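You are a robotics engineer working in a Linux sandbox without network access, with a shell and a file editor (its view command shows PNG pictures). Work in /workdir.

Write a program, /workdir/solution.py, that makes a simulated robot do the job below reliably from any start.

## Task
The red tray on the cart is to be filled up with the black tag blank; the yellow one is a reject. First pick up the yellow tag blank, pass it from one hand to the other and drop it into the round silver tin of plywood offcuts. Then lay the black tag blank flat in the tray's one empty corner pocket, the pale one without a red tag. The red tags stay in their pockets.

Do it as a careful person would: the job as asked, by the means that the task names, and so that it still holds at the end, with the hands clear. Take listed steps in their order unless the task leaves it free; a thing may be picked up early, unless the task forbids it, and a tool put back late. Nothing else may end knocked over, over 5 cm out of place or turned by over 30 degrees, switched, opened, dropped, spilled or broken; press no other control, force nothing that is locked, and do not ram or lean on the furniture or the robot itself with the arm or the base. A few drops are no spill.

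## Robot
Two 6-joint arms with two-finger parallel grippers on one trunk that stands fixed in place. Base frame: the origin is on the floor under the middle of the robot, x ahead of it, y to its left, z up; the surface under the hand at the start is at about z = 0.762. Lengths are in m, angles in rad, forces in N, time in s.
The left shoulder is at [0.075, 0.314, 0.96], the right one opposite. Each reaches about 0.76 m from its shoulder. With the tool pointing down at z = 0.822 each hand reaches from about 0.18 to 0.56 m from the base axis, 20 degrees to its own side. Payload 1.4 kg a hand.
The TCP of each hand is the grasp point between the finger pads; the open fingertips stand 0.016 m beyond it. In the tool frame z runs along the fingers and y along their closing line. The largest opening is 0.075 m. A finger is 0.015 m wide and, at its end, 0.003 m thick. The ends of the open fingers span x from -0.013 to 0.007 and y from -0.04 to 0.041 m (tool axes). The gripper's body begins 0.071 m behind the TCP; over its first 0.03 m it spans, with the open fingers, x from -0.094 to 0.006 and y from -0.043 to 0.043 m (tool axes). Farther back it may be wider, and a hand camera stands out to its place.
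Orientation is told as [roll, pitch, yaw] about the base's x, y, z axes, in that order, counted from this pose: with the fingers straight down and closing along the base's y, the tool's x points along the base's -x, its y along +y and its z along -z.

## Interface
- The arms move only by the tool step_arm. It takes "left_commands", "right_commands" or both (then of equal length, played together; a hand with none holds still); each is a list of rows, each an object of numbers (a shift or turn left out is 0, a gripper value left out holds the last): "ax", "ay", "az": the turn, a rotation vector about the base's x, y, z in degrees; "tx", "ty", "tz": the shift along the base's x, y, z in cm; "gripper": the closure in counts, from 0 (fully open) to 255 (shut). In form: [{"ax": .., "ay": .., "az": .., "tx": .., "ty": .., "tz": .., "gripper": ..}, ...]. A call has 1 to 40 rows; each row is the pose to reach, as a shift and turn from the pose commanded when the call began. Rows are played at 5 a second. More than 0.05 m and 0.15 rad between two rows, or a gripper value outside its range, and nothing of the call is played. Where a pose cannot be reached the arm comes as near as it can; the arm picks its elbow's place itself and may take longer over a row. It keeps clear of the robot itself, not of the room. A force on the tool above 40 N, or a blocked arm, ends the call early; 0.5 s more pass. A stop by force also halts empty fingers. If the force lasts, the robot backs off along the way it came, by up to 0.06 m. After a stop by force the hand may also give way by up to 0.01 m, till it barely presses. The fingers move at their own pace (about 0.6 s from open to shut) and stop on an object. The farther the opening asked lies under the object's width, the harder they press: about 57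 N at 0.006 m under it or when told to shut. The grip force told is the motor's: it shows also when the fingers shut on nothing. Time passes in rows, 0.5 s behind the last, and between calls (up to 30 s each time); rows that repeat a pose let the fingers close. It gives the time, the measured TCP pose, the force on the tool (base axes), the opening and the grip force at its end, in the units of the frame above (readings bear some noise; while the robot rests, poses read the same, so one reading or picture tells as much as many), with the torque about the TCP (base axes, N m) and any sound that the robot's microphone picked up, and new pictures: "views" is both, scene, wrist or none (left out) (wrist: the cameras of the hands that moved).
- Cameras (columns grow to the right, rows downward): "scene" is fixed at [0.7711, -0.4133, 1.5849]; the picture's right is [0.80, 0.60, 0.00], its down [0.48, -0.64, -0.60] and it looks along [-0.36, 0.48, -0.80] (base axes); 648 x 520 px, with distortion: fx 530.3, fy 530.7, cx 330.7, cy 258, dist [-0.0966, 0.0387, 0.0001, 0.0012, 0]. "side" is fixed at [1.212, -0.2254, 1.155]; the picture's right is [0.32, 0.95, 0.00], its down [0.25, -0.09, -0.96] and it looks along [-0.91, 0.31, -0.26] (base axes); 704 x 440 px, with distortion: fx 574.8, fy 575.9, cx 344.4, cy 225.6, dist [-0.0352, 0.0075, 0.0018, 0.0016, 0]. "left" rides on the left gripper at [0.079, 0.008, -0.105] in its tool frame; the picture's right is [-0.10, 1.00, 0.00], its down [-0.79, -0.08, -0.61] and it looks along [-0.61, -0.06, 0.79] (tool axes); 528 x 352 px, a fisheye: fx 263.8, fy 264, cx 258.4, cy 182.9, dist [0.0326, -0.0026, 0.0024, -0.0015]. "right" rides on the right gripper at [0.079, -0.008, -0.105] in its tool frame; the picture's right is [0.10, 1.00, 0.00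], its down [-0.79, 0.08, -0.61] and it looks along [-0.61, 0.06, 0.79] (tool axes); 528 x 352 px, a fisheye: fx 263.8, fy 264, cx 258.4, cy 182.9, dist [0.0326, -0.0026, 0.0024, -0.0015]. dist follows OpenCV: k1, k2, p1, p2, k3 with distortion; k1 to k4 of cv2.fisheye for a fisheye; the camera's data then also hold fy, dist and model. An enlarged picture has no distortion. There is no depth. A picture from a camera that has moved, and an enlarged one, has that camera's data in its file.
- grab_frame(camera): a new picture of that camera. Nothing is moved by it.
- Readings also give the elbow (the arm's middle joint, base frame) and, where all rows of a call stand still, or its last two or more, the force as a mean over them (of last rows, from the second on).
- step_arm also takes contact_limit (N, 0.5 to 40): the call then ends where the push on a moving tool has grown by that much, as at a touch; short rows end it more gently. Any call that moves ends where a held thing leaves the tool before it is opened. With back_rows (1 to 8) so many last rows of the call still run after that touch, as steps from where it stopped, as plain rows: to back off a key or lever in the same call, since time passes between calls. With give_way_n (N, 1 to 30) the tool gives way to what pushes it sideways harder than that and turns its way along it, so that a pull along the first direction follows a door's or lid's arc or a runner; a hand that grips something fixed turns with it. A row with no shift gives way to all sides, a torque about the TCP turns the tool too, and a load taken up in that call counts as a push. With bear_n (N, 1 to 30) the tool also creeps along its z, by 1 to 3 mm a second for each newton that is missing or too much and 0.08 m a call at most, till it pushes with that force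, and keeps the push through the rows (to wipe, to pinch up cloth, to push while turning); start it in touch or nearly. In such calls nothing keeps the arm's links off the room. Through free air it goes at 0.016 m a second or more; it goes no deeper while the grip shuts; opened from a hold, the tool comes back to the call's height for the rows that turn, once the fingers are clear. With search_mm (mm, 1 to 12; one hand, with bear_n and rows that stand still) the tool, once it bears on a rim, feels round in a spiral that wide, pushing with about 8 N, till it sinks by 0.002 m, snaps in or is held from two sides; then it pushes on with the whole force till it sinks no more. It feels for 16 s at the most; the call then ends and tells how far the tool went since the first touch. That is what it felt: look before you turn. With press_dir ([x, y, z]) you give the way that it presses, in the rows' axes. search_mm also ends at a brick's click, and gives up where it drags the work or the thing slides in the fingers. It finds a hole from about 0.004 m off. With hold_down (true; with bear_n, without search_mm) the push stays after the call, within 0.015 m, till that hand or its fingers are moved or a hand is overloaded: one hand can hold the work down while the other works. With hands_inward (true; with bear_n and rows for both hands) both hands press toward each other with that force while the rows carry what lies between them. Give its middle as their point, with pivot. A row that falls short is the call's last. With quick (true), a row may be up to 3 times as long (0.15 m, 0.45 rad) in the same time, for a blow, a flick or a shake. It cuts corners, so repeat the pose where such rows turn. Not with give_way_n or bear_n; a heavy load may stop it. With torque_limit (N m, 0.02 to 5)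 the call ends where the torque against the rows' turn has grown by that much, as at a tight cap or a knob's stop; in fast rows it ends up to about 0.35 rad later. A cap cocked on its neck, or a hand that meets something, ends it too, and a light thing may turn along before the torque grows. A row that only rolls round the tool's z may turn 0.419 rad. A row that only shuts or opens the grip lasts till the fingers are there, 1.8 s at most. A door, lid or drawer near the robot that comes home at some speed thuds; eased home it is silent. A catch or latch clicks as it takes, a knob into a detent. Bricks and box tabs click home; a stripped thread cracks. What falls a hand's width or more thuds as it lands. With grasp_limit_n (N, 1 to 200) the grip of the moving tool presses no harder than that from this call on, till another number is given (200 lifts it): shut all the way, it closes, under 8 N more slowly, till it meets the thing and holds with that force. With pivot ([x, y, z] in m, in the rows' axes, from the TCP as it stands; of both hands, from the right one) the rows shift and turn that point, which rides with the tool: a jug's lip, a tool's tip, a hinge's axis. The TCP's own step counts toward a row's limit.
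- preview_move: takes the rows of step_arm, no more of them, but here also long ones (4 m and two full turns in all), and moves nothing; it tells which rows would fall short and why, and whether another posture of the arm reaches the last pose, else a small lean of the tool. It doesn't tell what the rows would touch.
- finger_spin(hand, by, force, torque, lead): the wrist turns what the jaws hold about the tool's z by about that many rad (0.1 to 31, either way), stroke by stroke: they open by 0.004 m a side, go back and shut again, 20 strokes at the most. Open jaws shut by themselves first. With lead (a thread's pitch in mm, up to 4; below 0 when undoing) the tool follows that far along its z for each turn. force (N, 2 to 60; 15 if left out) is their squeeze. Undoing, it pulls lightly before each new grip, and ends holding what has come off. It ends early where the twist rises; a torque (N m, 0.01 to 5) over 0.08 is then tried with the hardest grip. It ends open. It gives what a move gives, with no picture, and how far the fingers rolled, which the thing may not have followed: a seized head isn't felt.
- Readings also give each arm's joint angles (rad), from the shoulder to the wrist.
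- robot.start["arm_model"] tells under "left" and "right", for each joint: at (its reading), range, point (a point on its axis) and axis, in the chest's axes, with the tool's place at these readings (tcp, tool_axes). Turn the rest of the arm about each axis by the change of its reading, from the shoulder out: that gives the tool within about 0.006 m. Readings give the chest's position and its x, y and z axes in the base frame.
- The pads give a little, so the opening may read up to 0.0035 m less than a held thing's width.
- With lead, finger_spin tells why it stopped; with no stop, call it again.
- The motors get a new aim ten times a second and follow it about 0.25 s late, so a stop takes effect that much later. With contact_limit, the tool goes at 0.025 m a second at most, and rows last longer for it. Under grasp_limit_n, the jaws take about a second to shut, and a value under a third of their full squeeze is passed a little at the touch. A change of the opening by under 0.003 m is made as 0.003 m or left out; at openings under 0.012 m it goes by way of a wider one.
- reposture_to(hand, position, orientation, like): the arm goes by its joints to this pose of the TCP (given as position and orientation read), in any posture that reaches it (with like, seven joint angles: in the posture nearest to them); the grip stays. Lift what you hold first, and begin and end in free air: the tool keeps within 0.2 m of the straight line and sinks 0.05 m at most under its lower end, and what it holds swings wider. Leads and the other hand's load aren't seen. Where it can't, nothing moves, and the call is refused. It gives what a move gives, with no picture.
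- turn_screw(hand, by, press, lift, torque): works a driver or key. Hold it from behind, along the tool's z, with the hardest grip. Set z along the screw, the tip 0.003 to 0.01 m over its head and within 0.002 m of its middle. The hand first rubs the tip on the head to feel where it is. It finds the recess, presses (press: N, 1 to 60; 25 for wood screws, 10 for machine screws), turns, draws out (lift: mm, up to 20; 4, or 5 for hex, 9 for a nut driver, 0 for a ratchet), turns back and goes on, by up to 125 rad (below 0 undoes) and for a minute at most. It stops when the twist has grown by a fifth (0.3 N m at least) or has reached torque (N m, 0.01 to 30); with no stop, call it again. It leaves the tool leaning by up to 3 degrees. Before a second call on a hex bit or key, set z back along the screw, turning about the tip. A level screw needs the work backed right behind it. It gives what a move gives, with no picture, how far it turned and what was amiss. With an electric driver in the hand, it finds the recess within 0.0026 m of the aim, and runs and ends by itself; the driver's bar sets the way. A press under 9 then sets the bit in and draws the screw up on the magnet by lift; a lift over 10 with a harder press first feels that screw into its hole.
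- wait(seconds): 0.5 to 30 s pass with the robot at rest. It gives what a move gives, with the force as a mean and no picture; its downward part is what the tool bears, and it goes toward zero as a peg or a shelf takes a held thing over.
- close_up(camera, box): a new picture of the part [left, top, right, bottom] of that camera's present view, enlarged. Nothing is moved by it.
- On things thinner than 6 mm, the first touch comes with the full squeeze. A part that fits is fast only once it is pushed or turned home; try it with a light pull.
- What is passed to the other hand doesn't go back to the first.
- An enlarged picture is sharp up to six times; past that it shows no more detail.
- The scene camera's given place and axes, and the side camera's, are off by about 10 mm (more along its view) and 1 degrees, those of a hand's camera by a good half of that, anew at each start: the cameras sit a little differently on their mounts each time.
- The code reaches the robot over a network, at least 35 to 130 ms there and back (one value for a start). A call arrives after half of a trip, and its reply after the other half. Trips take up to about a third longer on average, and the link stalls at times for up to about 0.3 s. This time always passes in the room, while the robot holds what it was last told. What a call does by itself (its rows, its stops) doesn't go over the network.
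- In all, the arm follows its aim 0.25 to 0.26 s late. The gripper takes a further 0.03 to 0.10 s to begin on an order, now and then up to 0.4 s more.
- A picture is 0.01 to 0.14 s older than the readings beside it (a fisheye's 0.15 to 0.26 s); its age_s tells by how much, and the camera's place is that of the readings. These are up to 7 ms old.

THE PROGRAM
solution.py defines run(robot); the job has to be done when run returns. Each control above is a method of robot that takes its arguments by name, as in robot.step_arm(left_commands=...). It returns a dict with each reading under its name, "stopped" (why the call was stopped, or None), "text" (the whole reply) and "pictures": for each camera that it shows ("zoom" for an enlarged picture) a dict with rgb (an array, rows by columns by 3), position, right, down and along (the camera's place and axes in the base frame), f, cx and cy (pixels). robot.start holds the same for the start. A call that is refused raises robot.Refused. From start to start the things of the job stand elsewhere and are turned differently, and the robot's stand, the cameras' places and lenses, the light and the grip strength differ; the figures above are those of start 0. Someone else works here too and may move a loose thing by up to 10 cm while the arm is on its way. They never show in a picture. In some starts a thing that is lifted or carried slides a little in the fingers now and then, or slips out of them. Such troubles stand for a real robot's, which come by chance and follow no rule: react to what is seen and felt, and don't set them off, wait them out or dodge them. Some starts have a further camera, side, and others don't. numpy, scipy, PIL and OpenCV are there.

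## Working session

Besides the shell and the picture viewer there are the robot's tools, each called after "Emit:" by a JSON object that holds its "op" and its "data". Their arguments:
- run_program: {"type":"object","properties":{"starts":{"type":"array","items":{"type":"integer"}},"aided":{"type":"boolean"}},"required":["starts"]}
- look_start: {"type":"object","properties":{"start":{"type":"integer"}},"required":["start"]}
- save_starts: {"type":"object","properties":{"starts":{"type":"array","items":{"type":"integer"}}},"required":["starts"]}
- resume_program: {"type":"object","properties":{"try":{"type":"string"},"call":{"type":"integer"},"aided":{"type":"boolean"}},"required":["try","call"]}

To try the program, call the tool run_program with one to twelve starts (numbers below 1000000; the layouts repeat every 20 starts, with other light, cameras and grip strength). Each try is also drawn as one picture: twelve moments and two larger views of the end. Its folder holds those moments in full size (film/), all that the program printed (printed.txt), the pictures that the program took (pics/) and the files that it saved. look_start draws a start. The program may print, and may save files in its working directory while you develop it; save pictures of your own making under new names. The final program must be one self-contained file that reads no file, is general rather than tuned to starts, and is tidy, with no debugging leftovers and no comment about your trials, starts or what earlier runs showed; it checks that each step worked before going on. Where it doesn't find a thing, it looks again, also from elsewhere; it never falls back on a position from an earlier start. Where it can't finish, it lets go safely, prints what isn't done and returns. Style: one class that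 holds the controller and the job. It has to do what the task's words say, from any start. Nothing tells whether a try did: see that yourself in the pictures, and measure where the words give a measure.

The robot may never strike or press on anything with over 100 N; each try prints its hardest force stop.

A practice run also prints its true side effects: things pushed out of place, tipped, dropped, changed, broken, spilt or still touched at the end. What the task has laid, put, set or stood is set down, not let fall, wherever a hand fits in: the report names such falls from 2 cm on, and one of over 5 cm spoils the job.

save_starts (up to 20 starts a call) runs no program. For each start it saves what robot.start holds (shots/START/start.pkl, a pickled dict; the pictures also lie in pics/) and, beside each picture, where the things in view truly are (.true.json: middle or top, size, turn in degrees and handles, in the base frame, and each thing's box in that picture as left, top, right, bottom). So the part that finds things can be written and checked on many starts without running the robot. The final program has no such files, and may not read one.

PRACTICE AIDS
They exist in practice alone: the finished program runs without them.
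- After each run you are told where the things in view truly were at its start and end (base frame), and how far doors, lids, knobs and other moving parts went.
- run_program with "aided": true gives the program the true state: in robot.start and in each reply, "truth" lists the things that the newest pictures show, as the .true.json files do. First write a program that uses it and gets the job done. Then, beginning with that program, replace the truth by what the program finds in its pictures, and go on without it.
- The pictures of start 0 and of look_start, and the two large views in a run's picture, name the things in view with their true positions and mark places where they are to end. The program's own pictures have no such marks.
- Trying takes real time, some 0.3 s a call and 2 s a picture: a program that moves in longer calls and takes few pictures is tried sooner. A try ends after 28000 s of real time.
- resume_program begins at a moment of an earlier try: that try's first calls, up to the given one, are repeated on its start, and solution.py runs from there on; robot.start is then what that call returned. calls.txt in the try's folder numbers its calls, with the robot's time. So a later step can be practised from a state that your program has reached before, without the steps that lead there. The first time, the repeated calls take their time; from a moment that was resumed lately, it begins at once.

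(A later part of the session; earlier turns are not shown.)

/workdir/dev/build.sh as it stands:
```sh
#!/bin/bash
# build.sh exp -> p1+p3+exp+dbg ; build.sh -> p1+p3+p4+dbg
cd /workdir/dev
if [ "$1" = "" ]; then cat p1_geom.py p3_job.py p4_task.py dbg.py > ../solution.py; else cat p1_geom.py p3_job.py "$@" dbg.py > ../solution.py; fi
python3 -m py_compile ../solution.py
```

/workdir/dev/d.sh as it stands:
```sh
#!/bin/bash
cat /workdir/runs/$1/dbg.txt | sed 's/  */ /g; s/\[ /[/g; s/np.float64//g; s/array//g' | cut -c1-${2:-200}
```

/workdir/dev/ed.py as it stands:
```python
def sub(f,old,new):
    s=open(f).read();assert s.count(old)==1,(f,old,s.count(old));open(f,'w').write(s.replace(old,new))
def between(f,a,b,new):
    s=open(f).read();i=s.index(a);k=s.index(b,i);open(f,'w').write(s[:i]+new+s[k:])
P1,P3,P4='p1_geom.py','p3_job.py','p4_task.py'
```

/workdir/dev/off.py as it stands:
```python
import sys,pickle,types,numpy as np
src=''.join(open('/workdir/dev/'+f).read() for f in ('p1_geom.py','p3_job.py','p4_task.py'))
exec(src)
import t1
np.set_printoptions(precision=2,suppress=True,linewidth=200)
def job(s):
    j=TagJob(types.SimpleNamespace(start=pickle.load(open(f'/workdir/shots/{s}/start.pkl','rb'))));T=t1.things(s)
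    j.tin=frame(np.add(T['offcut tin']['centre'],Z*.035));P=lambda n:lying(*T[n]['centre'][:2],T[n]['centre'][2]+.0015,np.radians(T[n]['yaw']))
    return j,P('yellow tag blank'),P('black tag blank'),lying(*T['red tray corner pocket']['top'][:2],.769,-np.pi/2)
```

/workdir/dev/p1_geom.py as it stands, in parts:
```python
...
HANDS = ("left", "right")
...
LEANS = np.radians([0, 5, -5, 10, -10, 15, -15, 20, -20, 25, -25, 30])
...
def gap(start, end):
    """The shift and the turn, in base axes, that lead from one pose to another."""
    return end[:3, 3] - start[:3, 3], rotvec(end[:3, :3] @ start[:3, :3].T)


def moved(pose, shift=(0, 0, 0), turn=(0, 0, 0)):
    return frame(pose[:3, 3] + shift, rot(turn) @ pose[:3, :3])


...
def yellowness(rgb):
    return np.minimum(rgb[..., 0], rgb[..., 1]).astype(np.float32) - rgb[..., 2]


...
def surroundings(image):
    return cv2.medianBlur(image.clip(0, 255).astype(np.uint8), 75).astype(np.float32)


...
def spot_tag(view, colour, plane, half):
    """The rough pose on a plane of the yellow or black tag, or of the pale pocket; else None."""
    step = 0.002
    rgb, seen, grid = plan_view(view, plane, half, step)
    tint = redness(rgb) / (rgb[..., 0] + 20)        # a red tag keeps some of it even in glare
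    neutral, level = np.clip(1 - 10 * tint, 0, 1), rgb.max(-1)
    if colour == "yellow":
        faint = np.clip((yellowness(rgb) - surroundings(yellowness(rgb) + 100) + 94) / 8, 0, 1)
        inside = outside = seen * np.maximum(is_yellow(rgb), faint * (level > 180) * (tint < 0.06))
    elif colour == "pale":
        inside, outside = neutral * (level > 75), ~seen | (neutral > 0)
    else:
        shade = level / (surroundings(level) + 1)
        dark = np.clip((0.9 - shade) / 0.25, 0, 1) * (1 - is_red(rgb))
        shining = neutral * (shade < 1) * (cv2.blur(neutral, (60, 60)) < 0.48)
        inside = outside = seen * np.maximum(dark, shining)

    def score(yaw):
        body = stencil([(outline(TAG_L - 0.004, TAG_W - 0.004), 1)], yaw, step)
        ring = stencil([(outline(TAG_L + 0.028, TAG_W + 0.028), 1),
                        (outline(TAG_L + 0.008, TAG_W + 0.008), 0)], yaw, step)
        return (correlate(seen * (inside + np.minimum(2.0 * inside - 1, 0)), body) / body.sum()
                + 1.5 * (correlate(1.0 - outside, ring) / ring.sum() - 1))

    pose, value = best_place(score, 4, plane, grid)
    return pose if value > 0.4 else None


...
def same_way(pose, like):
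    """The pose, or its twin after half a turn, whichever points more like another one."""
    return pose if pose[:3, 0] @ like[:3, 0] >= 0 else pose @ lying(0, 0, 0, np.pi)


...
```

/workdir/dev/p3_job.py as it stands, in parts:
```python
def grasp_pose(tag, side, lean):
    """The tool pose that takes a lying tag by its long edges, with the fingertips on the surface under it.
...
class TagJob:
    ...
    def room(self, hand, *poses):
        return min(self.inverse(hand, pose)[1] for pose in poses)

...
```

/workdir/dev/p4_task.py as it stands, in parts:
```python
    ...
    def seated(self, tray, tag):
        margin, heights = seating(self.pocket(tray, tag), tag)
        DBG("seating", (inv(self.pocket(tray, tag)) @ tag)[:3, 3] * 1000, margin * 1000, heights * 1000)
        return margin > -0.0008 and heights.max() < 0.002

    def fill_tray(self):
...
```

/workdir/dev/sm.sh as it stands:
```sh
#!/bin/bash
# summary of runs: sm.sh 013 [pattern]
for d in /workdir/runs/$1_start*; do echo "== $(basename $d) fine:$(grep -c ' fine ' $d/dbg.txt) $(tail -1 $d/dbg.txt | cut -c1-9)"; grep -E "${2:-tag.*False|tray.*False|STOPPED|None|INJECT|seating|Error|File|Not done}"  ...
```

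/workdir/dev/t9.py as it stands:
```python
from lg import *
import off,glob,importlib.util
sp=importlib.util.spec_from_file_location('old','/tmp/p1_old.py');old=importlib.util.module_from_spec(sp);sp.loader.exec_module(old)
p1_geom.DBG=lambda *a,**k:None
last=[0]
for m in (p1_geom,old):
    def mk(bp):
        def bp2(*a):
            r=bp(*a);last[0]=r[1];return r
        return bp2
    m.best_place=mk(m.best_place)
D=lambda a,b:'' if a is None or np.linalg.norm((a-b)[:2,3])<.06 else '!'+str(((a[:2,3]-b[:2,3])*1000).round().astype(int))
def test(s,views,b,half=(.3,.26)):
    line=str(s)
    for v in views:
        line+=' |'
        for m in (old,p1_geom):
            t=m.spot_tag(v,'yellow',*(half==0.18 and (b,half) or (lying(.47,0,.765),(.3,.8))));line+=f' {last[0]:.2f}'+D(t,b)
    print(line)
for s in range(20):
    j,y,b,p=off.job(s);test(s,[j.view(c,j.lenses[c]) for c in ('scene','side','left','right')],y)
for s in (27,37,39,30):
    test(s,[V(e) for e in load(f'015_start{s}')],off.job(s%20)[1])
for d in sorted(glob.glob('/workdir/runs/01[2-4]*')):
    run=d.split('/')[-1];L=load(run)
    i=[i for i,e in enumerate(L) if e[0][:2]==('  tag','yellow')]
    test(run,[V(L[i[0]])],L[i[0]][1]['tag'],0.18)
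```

View /workdir/dev/v.png

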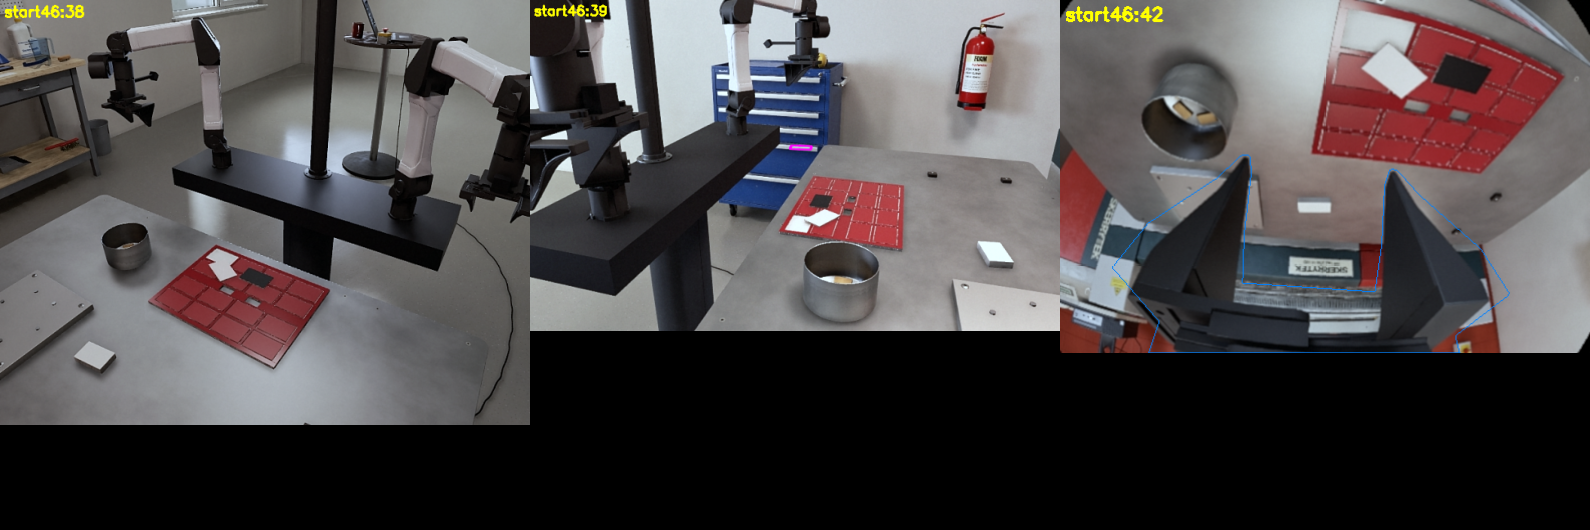

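```bash
cd /workdir/dev; python3 - <<'E'
from ed import *
sub(P1,'np.clip((yellowness(rgb) - surroundings(yellowness(rgb) + 100) + 94) / 8, 0, 1)','np.clip((yellowness(rgb) - surroundings(yellowness(rgb)) - 6) / 8, 0, 1)')
sub(P4,'heights.max() < 0.002\n','heights.max() < 0.0023\n')
E
./build.sh; cp exp.py inject.py; python3 t9.py | sed -n '11,13p;18p'
```

```text
10 | 1.00 1.00 | 1.00 1.00 | 0.23 0.83 | 0.82 0.82
11 | 0.99 0.99 | 1.00 1.00 | 0.44 0.99 | 0.56![35 50] 0.56![35 50]
12 | 1.00 1.00 | 0.99 1.00 | 0.54 0.83 | 0.70 0.51![49 56]
17 | 0.00 0.74 | 0.66 0.66 | 1.00 0.90 | 0.00 0.00
```

Emit:
{"op": "run_program", "data": {"starts": [60,61,59,57,53,47,52,56,55,58]}}

```text
start 60: the program ran to its end; ended at 182 s after 145 calls; force stops 0; side effects: none; picture: runs/018_start60/film.png
truly, at the start (base frame, m): yellow tag blank middle [0.538, 0.376, 0.764], turned 152.0 degrees; offcut tin middle [0.573, -0.13, 0.797], turned -122.0 degrees; black tag blank middle [0.45, 0.14, 0.771], turned -90.0 degrees; red tray corner pocket top [0.427, 0.016, 0.766], turned -90.0 degrees; red tag blank middle [0.482, 0.016, 0.768], turned -90.0 degrees; red tag blank middle [0.427, 0.099, 0.768], turned -90.0 degrees; plywood offcut middle [0.54, -0.122, 0.769], turned -104.0 degrees; red tag blank middle [0.482, 0.099, 0.768], turned -90.0 degrees; red tag blank middle [0.427, 0.264, 0.768], turned -90.0 degrees; plywood offcut middle [0.555, -0.159, 0.769], turned -32.0 degrees; red tag blank middle [0.427, 0.181, 0.768], turned -90.0 degrees; red tag blank middle [0.559, 0.016, 0.768], turned -90.0 degrees; red tag blank middle [0.482, 0.264, 0.768], turned -90.0 degrees; red tag blank middle [0.482, 0.181, 0.768], turned -90.0 degrees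; plywood offcut middle [0.595, -0.156, 0.769], turned 40.0 degrees; red tray middle [0.52, 0.14, 0.765], turned -90.0 degrees
truly, at the end (base frame, m): yellow tag blank middle [0.57, -0.132, 0.774], turned -159.0 degrees; offcut tin middle [0.573, -0.13, 0.797], turned -122.0 degrees; black tag blank middle [0.426, 0.016, 0.768], turned -89.0 degrees; red tray corner pocket top [0.427, 0.016, 0.766], turned -90.0 degrees; red tag blank middle [0.427, 0.264, 0.768], turned -90.0 degrees; red tag blank middle [0.482, 0.264, 0.768], turned -90.0 degrees
[173|98] seating [-0.11  0.07  0.17] 1.351 [-0.43 -1.96  0.76  2.29]
Done: the yellow tag blank is in the tin, and the black one lies in the tray's corner pocket.

start 61: the program ran to its end; ended at 174 s after 142 calls; force stops 0; side effects: none; picture: runs/018_start61/film.png
truly, at the start (base frame, m): yellow tag blank middle [0.404, 0.485, 0.764], turned -100.0 degrees; offcut tin middle [0.42, -0.254, 0.797], turned -10.0 degrees; black tag blank middle [0.365, 0.1, 0.771], turned -90.0 degrees; red tray corner pocket top [0.341, -0.024, 0.766], turned -90.0 degrees; plywood offcut middle [0.425, -0.288, 0.769], turned 8.0 degrees; plywood offcut middle [0.389, -0.269, 0.769], turned -64.0 degrees; plywood offcut middle [0.453, -0.26, 0.769], turned 80.0 degrees; plywood offcut middle [0.396, -0.23, 0.769], turned -136.0 degrees; plywood offcut middle [0.436, -0.224, 0.769], turned 152.0 degrees; red tag blank middle [0.341, 0.141, 0.768], turned -90.0 degrees; red tag blank middle [0.342, 0.224, 0.768], turned -90.0 degrees; red tag blank middle [0.397, 0.141, 0.768], turned -90.0 degrees; red tag blank middle [0.396, 0.224, 0.768], turned -90.0 degrees; red tag blank middle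 [0.342, 0.059, 0.768], turned -90.0 degrees; red tag blank middle [0.396, 0.059, 0.768], turned -90.0 degrees; red tag blank middle [0.397, -0.024, 0.768], turned -90.0 degrees
truly, at the end (base frame, m): yellow tag blank middle [0.422, -0.257, 0.774], turned -171.0 degrees; offcut tin middle [0.42, -0.254, 0.797], turned -10.0 degrees; black tag blank middle [0.342, -0.024, 0.768], turned -90.0 degrees; red tray corner pocket top [0.342, -0.024, 0.766], turned -90.0 degrees; red tag blank middle [0.342, 0.224, 0.768], turned -90.0 degrees; red tag blank middle [0.397, 0.224, 0.768], turned -90.0 degrees; plywood offcut middle [0.425, -0.288, 0.769], turned 8.0 degrees
[165|92] seating [-0.33 -0.23  0.35] 1.191 [ 1.75 -1.48 -1.05  2.17]
Done: the yellow tag blank is in the tin, and the black one lies in the tray's corner pocket.

start 59: the program ran to its end; ended at 190 s after 171 calls; force stops 0; side effects: none; picture: runs/018_start59/film.png
truly, at the start (base frame, m): yellow tag blank middle [0.55, 0.246, 0.764], turned 139.0 degrees; offcut tin middle [0.484, -0.294, 0.797], turned 86.0 degrees; black tag blank middle [0.55, -0.015, 0.771], turned -90.0 degrees; red tray corner pocket top [0.526, -0.139, 0.766], turned -90.0 degrees; plywood offcut middle [0.452, -0.281, 0.769], turned -112.0 degrees; red tag blank middle [0.526, -0.056, 0.768], turned -90.0 degrees; plywood offcut middle [0.462, -0.32, 0.769], turned -40.0 degrees; red tag blank middle [0.527, 0.026, 0.768], turned -90.0 degrees; plywood offcut middle [0.502, -0.323, 0.769], turned 32.0 degrees; red tag blank middle [0.581, -0.139, 0.768], turned -90.0 degrees; red tag blank middle [0.581, -0.056, 0.768], turned -90.0 degrees; red tag blank middle [0.527, 0.109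, 0.768], turned -90.0 degrees; red tag blank middle [0.582, 0.026, 0.768], turned -90.0 degrees
truly, at the end (base frame, m): yellow tag blank middle [0.473, -0.301, 0.774], turned 177.0 degrees; offcut tin middle [0.48, -0.313, 0.797], turned 86.0 degrees; black tag blank middle [0.526, -0.139, 0.768], turned -90.0 degrees; red tray corner pocket top [0.526, -0.139, 0.766], turned -90.0 degrees; plywood offcut middle [0.458, -0.339, 0.769], turned -40.0 degrees; plywood offcut middle [0.448, -0.3, 0.769], turned -112.0 degrees; plywood offcut middle [0.498, -0.342, 0.769], turned 32.0 degrees
[182|121] seating [ 0.33 -0.17 -0.14] 1.089 [ 0.06 -1.16 -0.35  0.88]
Done: the yellow tag blank is in the tin, and the black one lies in the tray's corner pocket.

start 57: the program ran to its end; ended at 179 s after 151 calls; force stops 0; side effects: none; picture: runs/018_start57/film.png
truly, at the start (base frame, m): yellow tag blank middle [0.528, 0.517, 0.764], turned -115.0 degrees; offcut tin middle [0.427, -0.136, 0.797], turned 159.0 degrees; black tag blank middle [0.5, 0.284, 0.771], turned -90.0 degrees; red tray corner pocket top [0.476, 0.16, 0.766], turned -90.0 degrees; plywood offcut middle [0.406, -0.163, 0.769], turned -39.0 degrees; plywood offcut middle [0.395, -0.124, 0.769], turned -111.0 degrees; plywood offcut middle [0.46, -0.127, 0.769], turned 105.0 degrees; plywood offcut middle [0.429, -0.102, 0.769], turned 177.0 degrees; red tag blank middle [0.477, 0.408, 0.768], turned -90.0 degrees; stop box plug middle [0.334, -0.035, 0.592], turned -90.0 degrees; red tag blank middle [0.476, 0.325, 0.768], turned -90.0 degrees; red tag blank middle [0.531, 0.408, 0.768], turned -90.0 degrees
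truly, at the end (base frame, m): yellow tag blank middle [0.415, -0.142, 0.774], turned -155.0 degrees; offcut tin middle [0.427, -0.136, 0.797], turned 159.0 degrees; black tag blank middle [0.475, 0.161, 0.768], turned -91.0 degrees; red tray corner pocket top [0.473, 0.161, 0.766], turned -91.0 degrees; red tag blank middle [0.476, 0.408, 0.768], turned -90.0 degrees; red tag blank middle [0.476, 0.326, 0.768], turned -91.0 degrees; red tag blank middle [0.531, 0.408, 0.768], turned -91.0 degrees
[171|96] seating [ 0.22 -1.25 -0.2 ] 0.205 [ 0.2  -0.99 -0.59  0.6 ]
Done: the yellow tag blank is in the tin, and the black one lies in the tray's corner pocket.

start 53: the program ran to its end; ended at 176 s after 158 calls; force stops 0; side effects: none; picture: runs/018_start53/film.png
truly, at the start (base frame, m): yellow tag blank middle [0.502, 0.6, 0.764], turned 15.0 degrees; offcut tin middle [0.404, -0.079, 0.797], turned -2.0 degrees; black tag blank middle [0.45, 0.249, 0.771], turned -90.0 degrees; red tray corner pocket top [0.426, 0.125, 0.766], turned -90.0 degrees; plywood offcut middle [0.376, -0.098, 0.769], turned -56.0 degrees; plywood offcut middle [0.438, -0.08, 0.769], turned 88.0 degrees; plywood offcut middle [0.377, -0.058, 0.769], turned -128.0 degrees; plywood offcut middle [0.416, -0.047, 0.769], turned 160.0 degrees; red tag blank middle [0.427, 0.373, 0.768], turned -90.0 degrees; stop box plug middle [0.284, -0.035, 0.592], turned -90.0 degrees; red tag blank middle [0.481, 0.373, 0.768], turned -90.0 degrees; red tag blank middle [0.426, 0.29, 0.768], turned -90.0 degrees
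truly, at the end (base frame, m): yellow tag blank middle [0.403, -0.082, 0.774], turned 32.0 degrees; offcut tin middle [0.404, -0.079, 0.797], turned -2.0 degrees; black tag blank middle [0.426, 0.125, 0.768], turned -90.0 degrees; red tray corner pocket top [0.426, 0.125, 0.766], turned -90.0 degrees; red tag blank middle [0.426, 0.373, 0.768], turned -90.0 degrees; red tag blank middle [0.481, 0.373, 0.768], turned -90.0 degrees; red tag blank middle [0.426, 0.29, 0.768], turned -90.0 degrees; red tag blank middle [0.481, 0.29, 0.768], turned -90.0 degrees
[169|104] seating [-0.27  0.18 -0.01] 1.191 [-0.21 -0.82  0.18  0.79]
Done: the yellow tag blank is in the tin, and the black one lies in the tray's corner pocket.

start 47: the program ran to its end; ended at 83 s after 57 calls; force stops 0; side effects: none; picture: runs/018_start47/film.png
truly, at the start (base frame, m): yellow tag blank middle [0.485, 0.493, 0.764], turned 158.0 degrees; offcut tin middle [0.466, -0.268, 0.797], turned -6.0 degrees; black tag blank middle [0.45, 0.139, 0.771], turned -90.0 degrees; red tray corner pocket top [0.426, 0.015, 0.766], turned -90.0 degrees; plywood offcut middle [0.437, -0.285, 0.769], turned -60.0 degrees; plywood offcut middle [0.441, -0.245, 0.769], turned -132.0 degrees; plywood offcut middle [0.473, -0.301, 0.769], turned 12.0 degrees; plywood offcut middle [0.48, -0.237, 0.769], turned 156.0 degrees; plywood offcut middle [0.5, -0.271, 0.769], turned 84.0 degrees; red tag blank middle [0.426, 0.18, 0.768], turned -90.0 degrees; red tag blank middle [0.427, 0.263, 0.768], turned -90.0 degrees; red tag blank middle [0.427, 0.098, 0.768], turned -90.0 degrees; red tag blank middle [0.482, 0.18, 0.768], turned -90.0 degrees; red tag blank middle [0.481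, 0.263, 0.768], turned -90.0 degrees; red tag blank middle [0.481, 0.098, 0.768], turned -90.0 degrees; red tag blank middle [0.482, 0.015, 0.768], turned -90.0 degrees
truly, at the end (base frame, m): yellow tag blank middle [0.485, 0.493, 0.764], turned 158.0 degrees; offcut tin middle [0.466, -0.268, 0.797], turned -6.0 degrees; black tag blank middle [0.45, 0.139, 0.771], turned -90.0 degrees; red tray corner pocket top [0.426, 0.015, 0.766], turned -90.0 degrees; red tag blank middle [0.427, 0.263, 0.768], turned -90.0 degrees; plywood offcut middle [0.437, -0.285, 0.769], turned -60.0 degrees; plywood offcut middle [0.473, -0.301, 0.769], turned 12.0 degrees; plywood offcut middle [0.441, -0.245, 0.769], turned -132.0 degrees; red tag blank middle [0.481, 0.263, 0.768], turned -90.0 degrees
[72|10] calib right [-11.19   2.85  17.63] -0.122 0.046
Not done: the yellow tag blank is not in the tin and the black tag blank is not in its pocket (the right camera does not show the fingertips clearly).

start 52: the program ran to its end; ended at 194 s after 165 calls; force stops 0; side effects: none; picture: runs/018_start52/film.png
truly, at the start (base frame, m): yellow tag blank middle [0.459, 0.36, 0.764], turned 27.0 degrees; offcut tin middle [0.396, -0.435, 0.797], turned 19.0 degrees; black tag blank middle [0.45, -0.029, 0.771], turned -90.0 degrees; red tray corner pocket top [0.426, -0.153, 0.766], turned -90.0 degrees; red tag blank middle [0.426, -0.07, 0.768], turned -90.0 degrees; red tag blank middle [0.481, -0.153, 0.768], turned -90.0 degrees; red tag blank middle [0.481, -0.07, 0.768], turned -90.0 degrees; plywood offcut middle [0.363, -0.425, 0.769], turned -107.0 degrees; red tag blank middle [0.427, 0.012, 0.768], turned -90.0 degrees;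 plywood offcut middle [0.428, -0.424, 0.769], turned 109.0 degrees; plywood offcut middle [0.377, -0.463, 0.769], turned -35.0 degrees; red tag blank middle [0.558, -0.153, 0.768], turned -90.0 degrees; red tag blank middle [0.482, 0.012, 0.768], turned -90.0 degrees; plywood offcut middle [0.417, -0.462, 0.769], turned 37.0 degrees; red tray middle [0.52, -0.029, 0.765], turned -90.0 degrees; red tag blank middle [0.558, -0.07, 0.768], turned -90.0 degrees
truly, at the end (base frame, m): yellow tag blank middle [0.383, -0.429, 0.774], turned -30.0 degrees; offcut tin middle [0.396, -0.435, 0.797], turned 19.0 degrees; black tag blank middle [0.427, -0.153, 0.768], turned -90.0 degrees; red tray corner pocket top [0.427, -0.153, 0.766], turned -90.0 degrees; plywood offcut middle [0.376, -0.463, 0.769], turned -35.0 degrees; plywood offcut middle [0.395, -0.401, 0.769], turned -179.0 degrees; plywood offcut middle [0.419, -0.465, 0.769], turned 46.0 degrees; plywood offcut middle [0.429, -0.424, 0.769], turned 109.0 degrees
[188|105] seating [ 0.01 -0.67 -0.15] 0.808 [-0.34 -0.27  0.05 -0.02]
Done: the yellow tag blank is in the tin, and the black one lies in the tray's corner pocket.

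start 56: the program ran to its end; ended at 169 s after 146 calls; force stops 0; side effects: none; picture: runs/018_start56/film.png
truly, at the start (base frame, m): yellow tag blank middle [0.478, 0.25, 0.764], turned 47.0 degrees; offcut tin middle [0.561, -0.309, 0.797], turned 155.0 degrees; black tag blank middle [0.45, -0.045, 0.771], turned -90.0 degrees; red tray corner pocket top [0.426, -0.169, 0.766], turned -90.0 degrees; red tag blank middle [0.481, -0.169, 0.768], turned -90.0 degrees; red tag blank middle [0.426, -0.086, 0.768], turned -90.0 degrees; plywood offcut middle [0.53, -0.295, 0.769], turned -115.0 degrees; red tag blank middle [0.481, -0.086, 0.768], turned -90.0 degrees; plywood offcut middle [0.538, -0.334, 0.769], turned -43.0 degrees; plywood offcut middle [0.565, -0.275, 0.769], turned 173.0 degrees; red tag blank middle [0.558, -0.169, 0.768], turned -90.0 degrees; red tag blank middle [0.426, -0.004, 0.768], turned -90.0 degrees; plywood offcut middle [0.577, -0.339, 0.769], turned 29.0 degrees; red tray middle [0.52, -0.045, 0.765], turned -90.0 degrees; red tag blank middle [0.481, -0.004, 0.768], turned -90.0 degrees; red tag blank middle [0.558, -0.086, 0.768], turned -90.0 degrees
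truly, at the end (base frame, m): yellow tag blank middle [0.55, -0.302, 0.774], turned 8.0 degrees; offcut tin middle [0.561, -0.309, 0.797], turned 155.0 degrees; black tag blank middle [0.427, -0.17, 0.768], turned -90.0 degrees; red tray corner pocket top [0.427, -0.169, 0.766], turned -90.0 degrees
[163|97] seating [-0.49 -0.72 -0.21] 0.42 [-0.77 -0.44  0.36  0.02]
Done: the yellow tag blank is in the tin, and the black one lies in the tray's corner pocket.

start 55: the program ran to its end; ended at 182 s after 150 calls; force stops 0; side effects: none; picture: runs/018_start55/film.png
truly, at the start (base frame, m): yellow tag blank middle [0.461, 0.387, 0.764], turned -118.0 degrees; offcut tin middle [0.481, -0.221, 0.797], turned -148.0 degrees; black tag blank middle [0.409, 0.1, 0.771], turned -90.0 degrees; red tray corner pocket top [0.385, -0.024, 0.766], turned -90.0 degrees; red tag blank middle [0.386, 0.059, 0.768], turned -90.0 degrees; red tag blank middle [0.44, -0.024, 0.768], turned -90.0 degrees; red tag blank middle [0.441, 0.059, 0.768], turned -90.0 degrees; plywood offcut middle [0.452, -0.239, 0.769], turned -58.0 degrees; red tag blank middle [0.386, 0.141, 0.768], turned -90.0 degrees; plywood offcut middle [0.493, -0.189, 0.769], turned 158.0 degrees; red tag blank middle [0.517, -0.024, 0.768], turned -90.0 degrees; red tag blank middle [0.441, 0.141, 0.768], turned -90.0 degrees; red tray middle [0.479, 0.1, 0.765], turned -90.0 degrees; plywood offcut middle [0.489, -0.254, 0.769], turned 14.0 degrees; red tag blank middle [0.518, 0.059, 0.768], turned -90.0 degrees; plywood offcut middle [0.515, -0.223, 0.769], turned 86.0 degrees
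truly, at the end (base frame, m): yellow tag blank middle [0.467, -0.224, 0.774], turned -171.0 degrees; offcut tin middle [0.481, -0.221, 0.797], turned -148.0 degrees; black tag blank middle [0.386, -0.023, 0.768], turned -90.0 degrees; red tray corner pocket top [0.385, -0.024, 0.766], turned -90.0 degrees; red tag blank middle [0.386, 0.224, 0.768], turned -90.0 degrees
[172|108] seating [ 0.71 -0.21  0.06] 0.733 [ 0.07 -0.32  0.05  0.44]
Done: the yellow tag blank is in the tin, and the black one lies in the tray's corner pocket.

start 58: the program ran to its end; ended at 164 s after 147 calls; force stops 0; side effects: none; picture: runs/018_start58/film.png
truly, at the start (base frame, m): yellow tag blank middle [0.363, 0.437, 0.764], turned 176.0 degrees; offcut tin middle [0.459, -0.121, 0.797], turned 20.0 degrees; black tag blank middle [0.4, 0.215, 0.771], turned -90.0 degrees; red tray corner pocket top [0.376, 0.091, 0.766], turned -90.0 degrees; plywood offcut middle [0.44, -0.149, 0.769], turned -34.0 degrees; plywood offcut middle [0.426, -0.112, 0.769], turned -106.0 degrees; plywood offcut middle [0.491, -0.109, 0.769], turned 110.0 degrees; plywood offcut middle [0.458, -0.087, 0.769], turned -178.0 degrees; red tag blank middle [0.377, 0.339, 0.768], turned -90.0 degrees; red tag blank middle [0.376, 0.256, 0.768], turned -90.0 degrees; red tag blank middle [0.377, 0.174, 0.768], turned -90.0 degrees; red tag blank middle [0.431, 0.339, 0.768], turned -90.0 degrees; red tag blank middle [0.432, 0.256, 0.768], turned -90.0 degrees; red tag blank middle [0.431, 0.174, 0.768], turned -90.0 degrees; red tray middle [0.47, 0.215, 0.765], turned -90.0 degrees; red tag blank middle [0.508, 0.339, 0.768], turned -90.0 degrees
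truly, at the end (base frame, m): yellow tag blank middle [0.447, -0.125, 0.774], turned -150.0 degrees; offcut tin middle [0.459, -0.121, 0.797], turned 20.0 degrees; black tag blank middle [0.376, 0.091, 0.768], turned -90.0 degrees; red tray corner pocket top [0.376, 0.091, 0.766], turned -90.0 degrees; red tag blank middle [0.376, 0.339, 0.768], turned -90.0 degrees; red tag blank middle [0.431, 0.339, 0.768], turned -90.0 degrees; red tag blank middle [0.378, 0.257, 0.768], turned -90.0 degrees; red tag blank middle [0.43, 0.257, 0.768], turned -90.0 degrees; red tag blank middle [0.508, 0.339, 0.768], turned -90.0 degrees
[157|109] seating [-0.74  0.57  0.27] 0.677 [-0.23 -0.94  0.77  1.48]
Done: the yellow tag blank is in the tin, and the black one lies in the tray's corner pocket.
```

```bash
cd /workdir/dev; cat ../runs/01[4678]_start*/dbg.txt | grep calib | sed 's/[][]/ /g' | awk '{n=sqrt($4*$4+$5*$5+$6*$6); printf "%.0f/%.1f/%.2f ", n,$7,$8}'; echo; ./sm.sh 018 "tag.*False|tray.*False|STOPPED|None" | grep -v "^==" | head; cat > t12.py <<'E'
from off import *
for s in (19,4):
    j,y,b,p=job(s);p=same_way(p,b)
    for f in (0,.3,.5,.7,1):
        place=moved(b,gap(b,p)[0]*f*(1,1,0));line=f'{s} {f}'
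        for hand in HANDS:
            for side in (1,-1):
                o=[]
                for lean in sorted(LEANS):
                    poses=[moved(grasp_pose(place,side,lean),Z*up) for up in (0,.045)]
                    r=j.room(hand,*poses)
                    if r>.03: o.append(f'{np.degrees(lean):.0f}:{r*100:.0f}/{max(map(j.crowding,poses))*1000:.0f}')
                if o: line+=f' | {hand[0]}{side} '+' '.join(o[:7] if s==19 else o[2:8])
        print(line)
E
python3 t12.py
```

```text
15/-0.4/0.06 5/-0.0/0.12 8/0.0/0.05 4/-0.3/0.03 5/0.6/0.12 10/0.4/0.10 5/-0.0/0.06 7/-1.1/0.05 7/-0.0/0.09 5/0.2/0.18 7/0.5/0.10 4/-0.2/0.06 15/-0.3/0.08 5/0.0/0.10 6/-0.0/0.04 5/-0.0/0.09 11/0.1/0.02 4/-0.6/0.08 15/-0.4/0.10 4/-0.8/0.06 6/0.3/0.05 10/0.3/0.07 5/-0.2/0.01 5/-0.5/0.09 10/-0.1/0.10 10/0.1/0.04 9/0.1/0.04 15/-0.6/0.15 12/0.4/0.03 11/0.5/0.02 4/-0.7/0.06 8/0.3/0.08 15/-0.3/0.04 5/-0.1/0.11 3/0.3/0.04 9/0.2/0.05 17/-0.6/0.10 14/-0.1/0.04 6/0.3/0.02 8/0.3/0.06 5/0.2/0.07 10/-0.7/0.00 7/-0.7/0.03 9/-0.1/0.09 14/0.0/0.09 9/-0.9/0.05 4/0.0/0.05 33/3.4/8.24 21/-0.1/0.05 25/-5.5/2.47 21/-0.1/0.03 21/-0.1/0.03 21/-0.2/0.11 21/-0.1/0.04 21/-0.1/0.05 14/-2.0/0.88 13/-5.2/2.40 14/-1.2/0.58 14/-0.5/0.48 5/-0.0/3.28 3/0.1/0.05 6/0.3/0.07 4/-0.4/0.03 5/-0.4/0.03 13/-0.1/0.03 15/0.3/0.06 5/-0.5/0.02 5/-0.2/0.13 6/-0.3/0.03 11/0.6/0.06 5/0.1/0.03 3/0.3/0.05 8/-0.9/0.06 7/0.1/0.07 11/0.1/0.06 5/0.3/0.05 20/-0.2/0.05 
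[40|9] tag yellow 236 [0, 0, 0, 0] False 
19 0 | l1 -25:6/0 -20:5/0 | r-1 -25:12/0 -20:11/0 -15:9/0
19 0.3 | r1 25:22/0 30:30/0 | r-1 -25:19/0 -20:17/0 -15:15/0 -10:13/0 -5:11/0
19 0.5 | r1 15:15/0 20:26/0 25:33/0 30:38/0 | r-1 -25:24/0 -20:22/0 -15:20/0 -10:18/0 -5:15/0 0:13/0 5:10/0
19 0.7 | r1 10:22/0 15:29/0 20:35/0 25:40/0 30:44/0 | r-1 -25:29/8 -20:27/2 -15:25/0 -10:22/0 -5:19/0 0:18/0 5:15/0
19 1 | r1 -5:13/0 0:22/0 5:29/0 10:36/0 15:41/0 20:45/0 25:48/0 | r-1 -25:38/34 -20:35/30 -15:32/20 -10:29/16 -5:27/12 0:24/11 5:22/2
4 0 | l1 -15:50/0 -10:46/0 -5:42/0 0:39/0 5:37/0 10:32/0 | l-1 -15:50/0 -10:54/0 -5:58/0 0:61/0 5:63/0 10:66/0
4 0.3 | l1 -15:40/0 -10:36/0 -5:32/0 0:30/0 5:27/0 10:23/0 | l-1 -15:44/0 -10:50/0 -5:55/0 0:59/0 5:63/0 10:67/0
4 0.5 | l1 -15:33/0 -10:29/0 -5:26/0 0:23/0 5:20/0 10:16/0 | l-1 -15:40/0 -10:47/0 -5:53/0 0:58/0 5:62/0 10:67/0
4 0.7 | l1 -15:26/0 -10:23/0 -5:19/0 0:17/0 5:14/0 10:10/0 | l-1 -15:36/0 -10:43/0 -5:50/0 0:56/0 5:61/0 10:66/0 | r1 
4 1 | l1 -15:16/0 -10:13/0 -5:10/0 0:7/0 5:5/0 | l-1 -15:27/20 -10:36/11 -5:45/7 0:51/7 5:58/2 10:65/0 | r1 30:48/0
```

```bash
cd /workdir/dev; grep -c calib ../runs/018_start*/dbg.txt | tr '\n' ' ' | sed 's|../runs/018_||g; s|/dbg.txt||g'; ./d.sh 018_start52 | grep calib; python3 show.py s=400 018_start52:3,4,5,7
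```

```text
start47:9 start52:6 start53:2 start55:2 start56:2 start57:2 start58:2 start59:2 start60:2 start61:2 [13|3] calib left [0.38 -9.81 9.41] -1.968 0.883
[19|4] calib left [2.27 -9.54 9.21] -5.218 2.401
[25|5] calib left [0.05 -9.88 9.27] -1.182 0.576
[31|6] calib left [-0.63 -9.97 9.69] -0.491 0.48
[43|7] calib right [-2.6 -3.23 2.73] -0.014 3.276
[48|8] calib right [-1.83 -1.21 1.29] 0.076 0.054
```

View /workdir/dev/v.png

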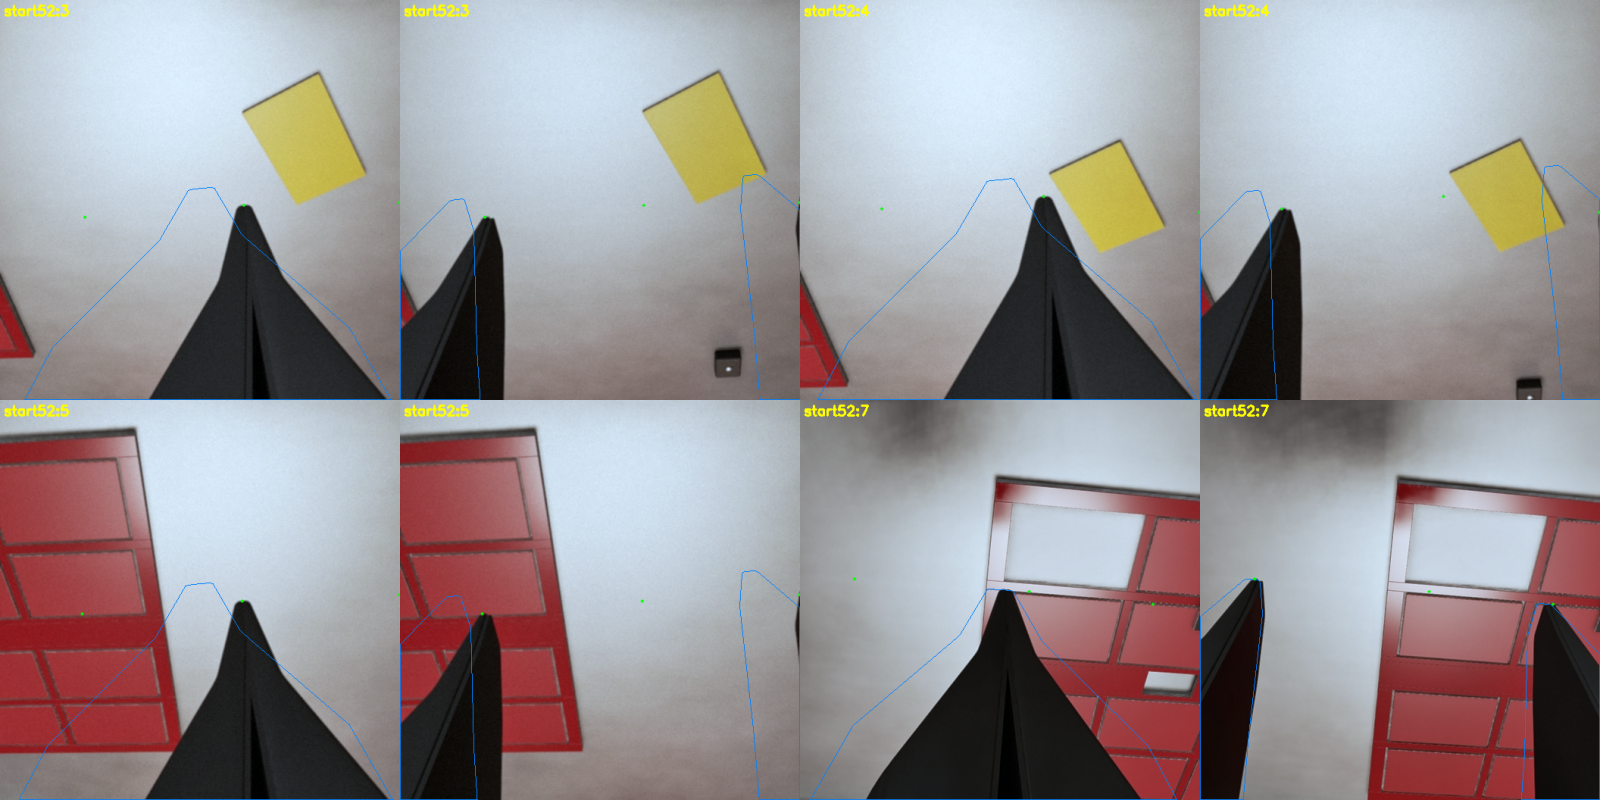

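```bash
cd /workdir; wc -l dev/p1_geom.py dev/p3_job.py dev/p4_task.py dev/dbg.py; cat dev/build.sh; cat dev/ed.py
```

```text
  463 dev/p1_geom.py
  255 dev/p3_job.py
  506 dev/p4_task.py
   30 dev/dbg.py
 1254 total
#!/bin/bash
# build.sh exp -> p1+p3+exp+dbg ; build.sh -> p1+p3+p4+dbg
cd /workdir/dev
if [ "$1" = "" ]; then cat p1_geom.py p3_job.py p4_task.py dbg.py > ../solution.py; else cat p1_geom.py p3_job.py "$@" dbg.py > ../solution.py; fi
python3 -m py_compile ../solution.py
def sub(f,old,new):
    s=open(f).read();assert s.count(old)==1,(f,old,s.count(old));open(f,'w').write(s.replace(old,new))
def between(f,a,b,new):
    s=open(f).read();i=s.index(a);k=s.index(b,i);open(f,'w').write(s[:i]+new+s[k:])
P1,P3,P4='p1_geom.py','p3_job.py','p4_task.py'
```

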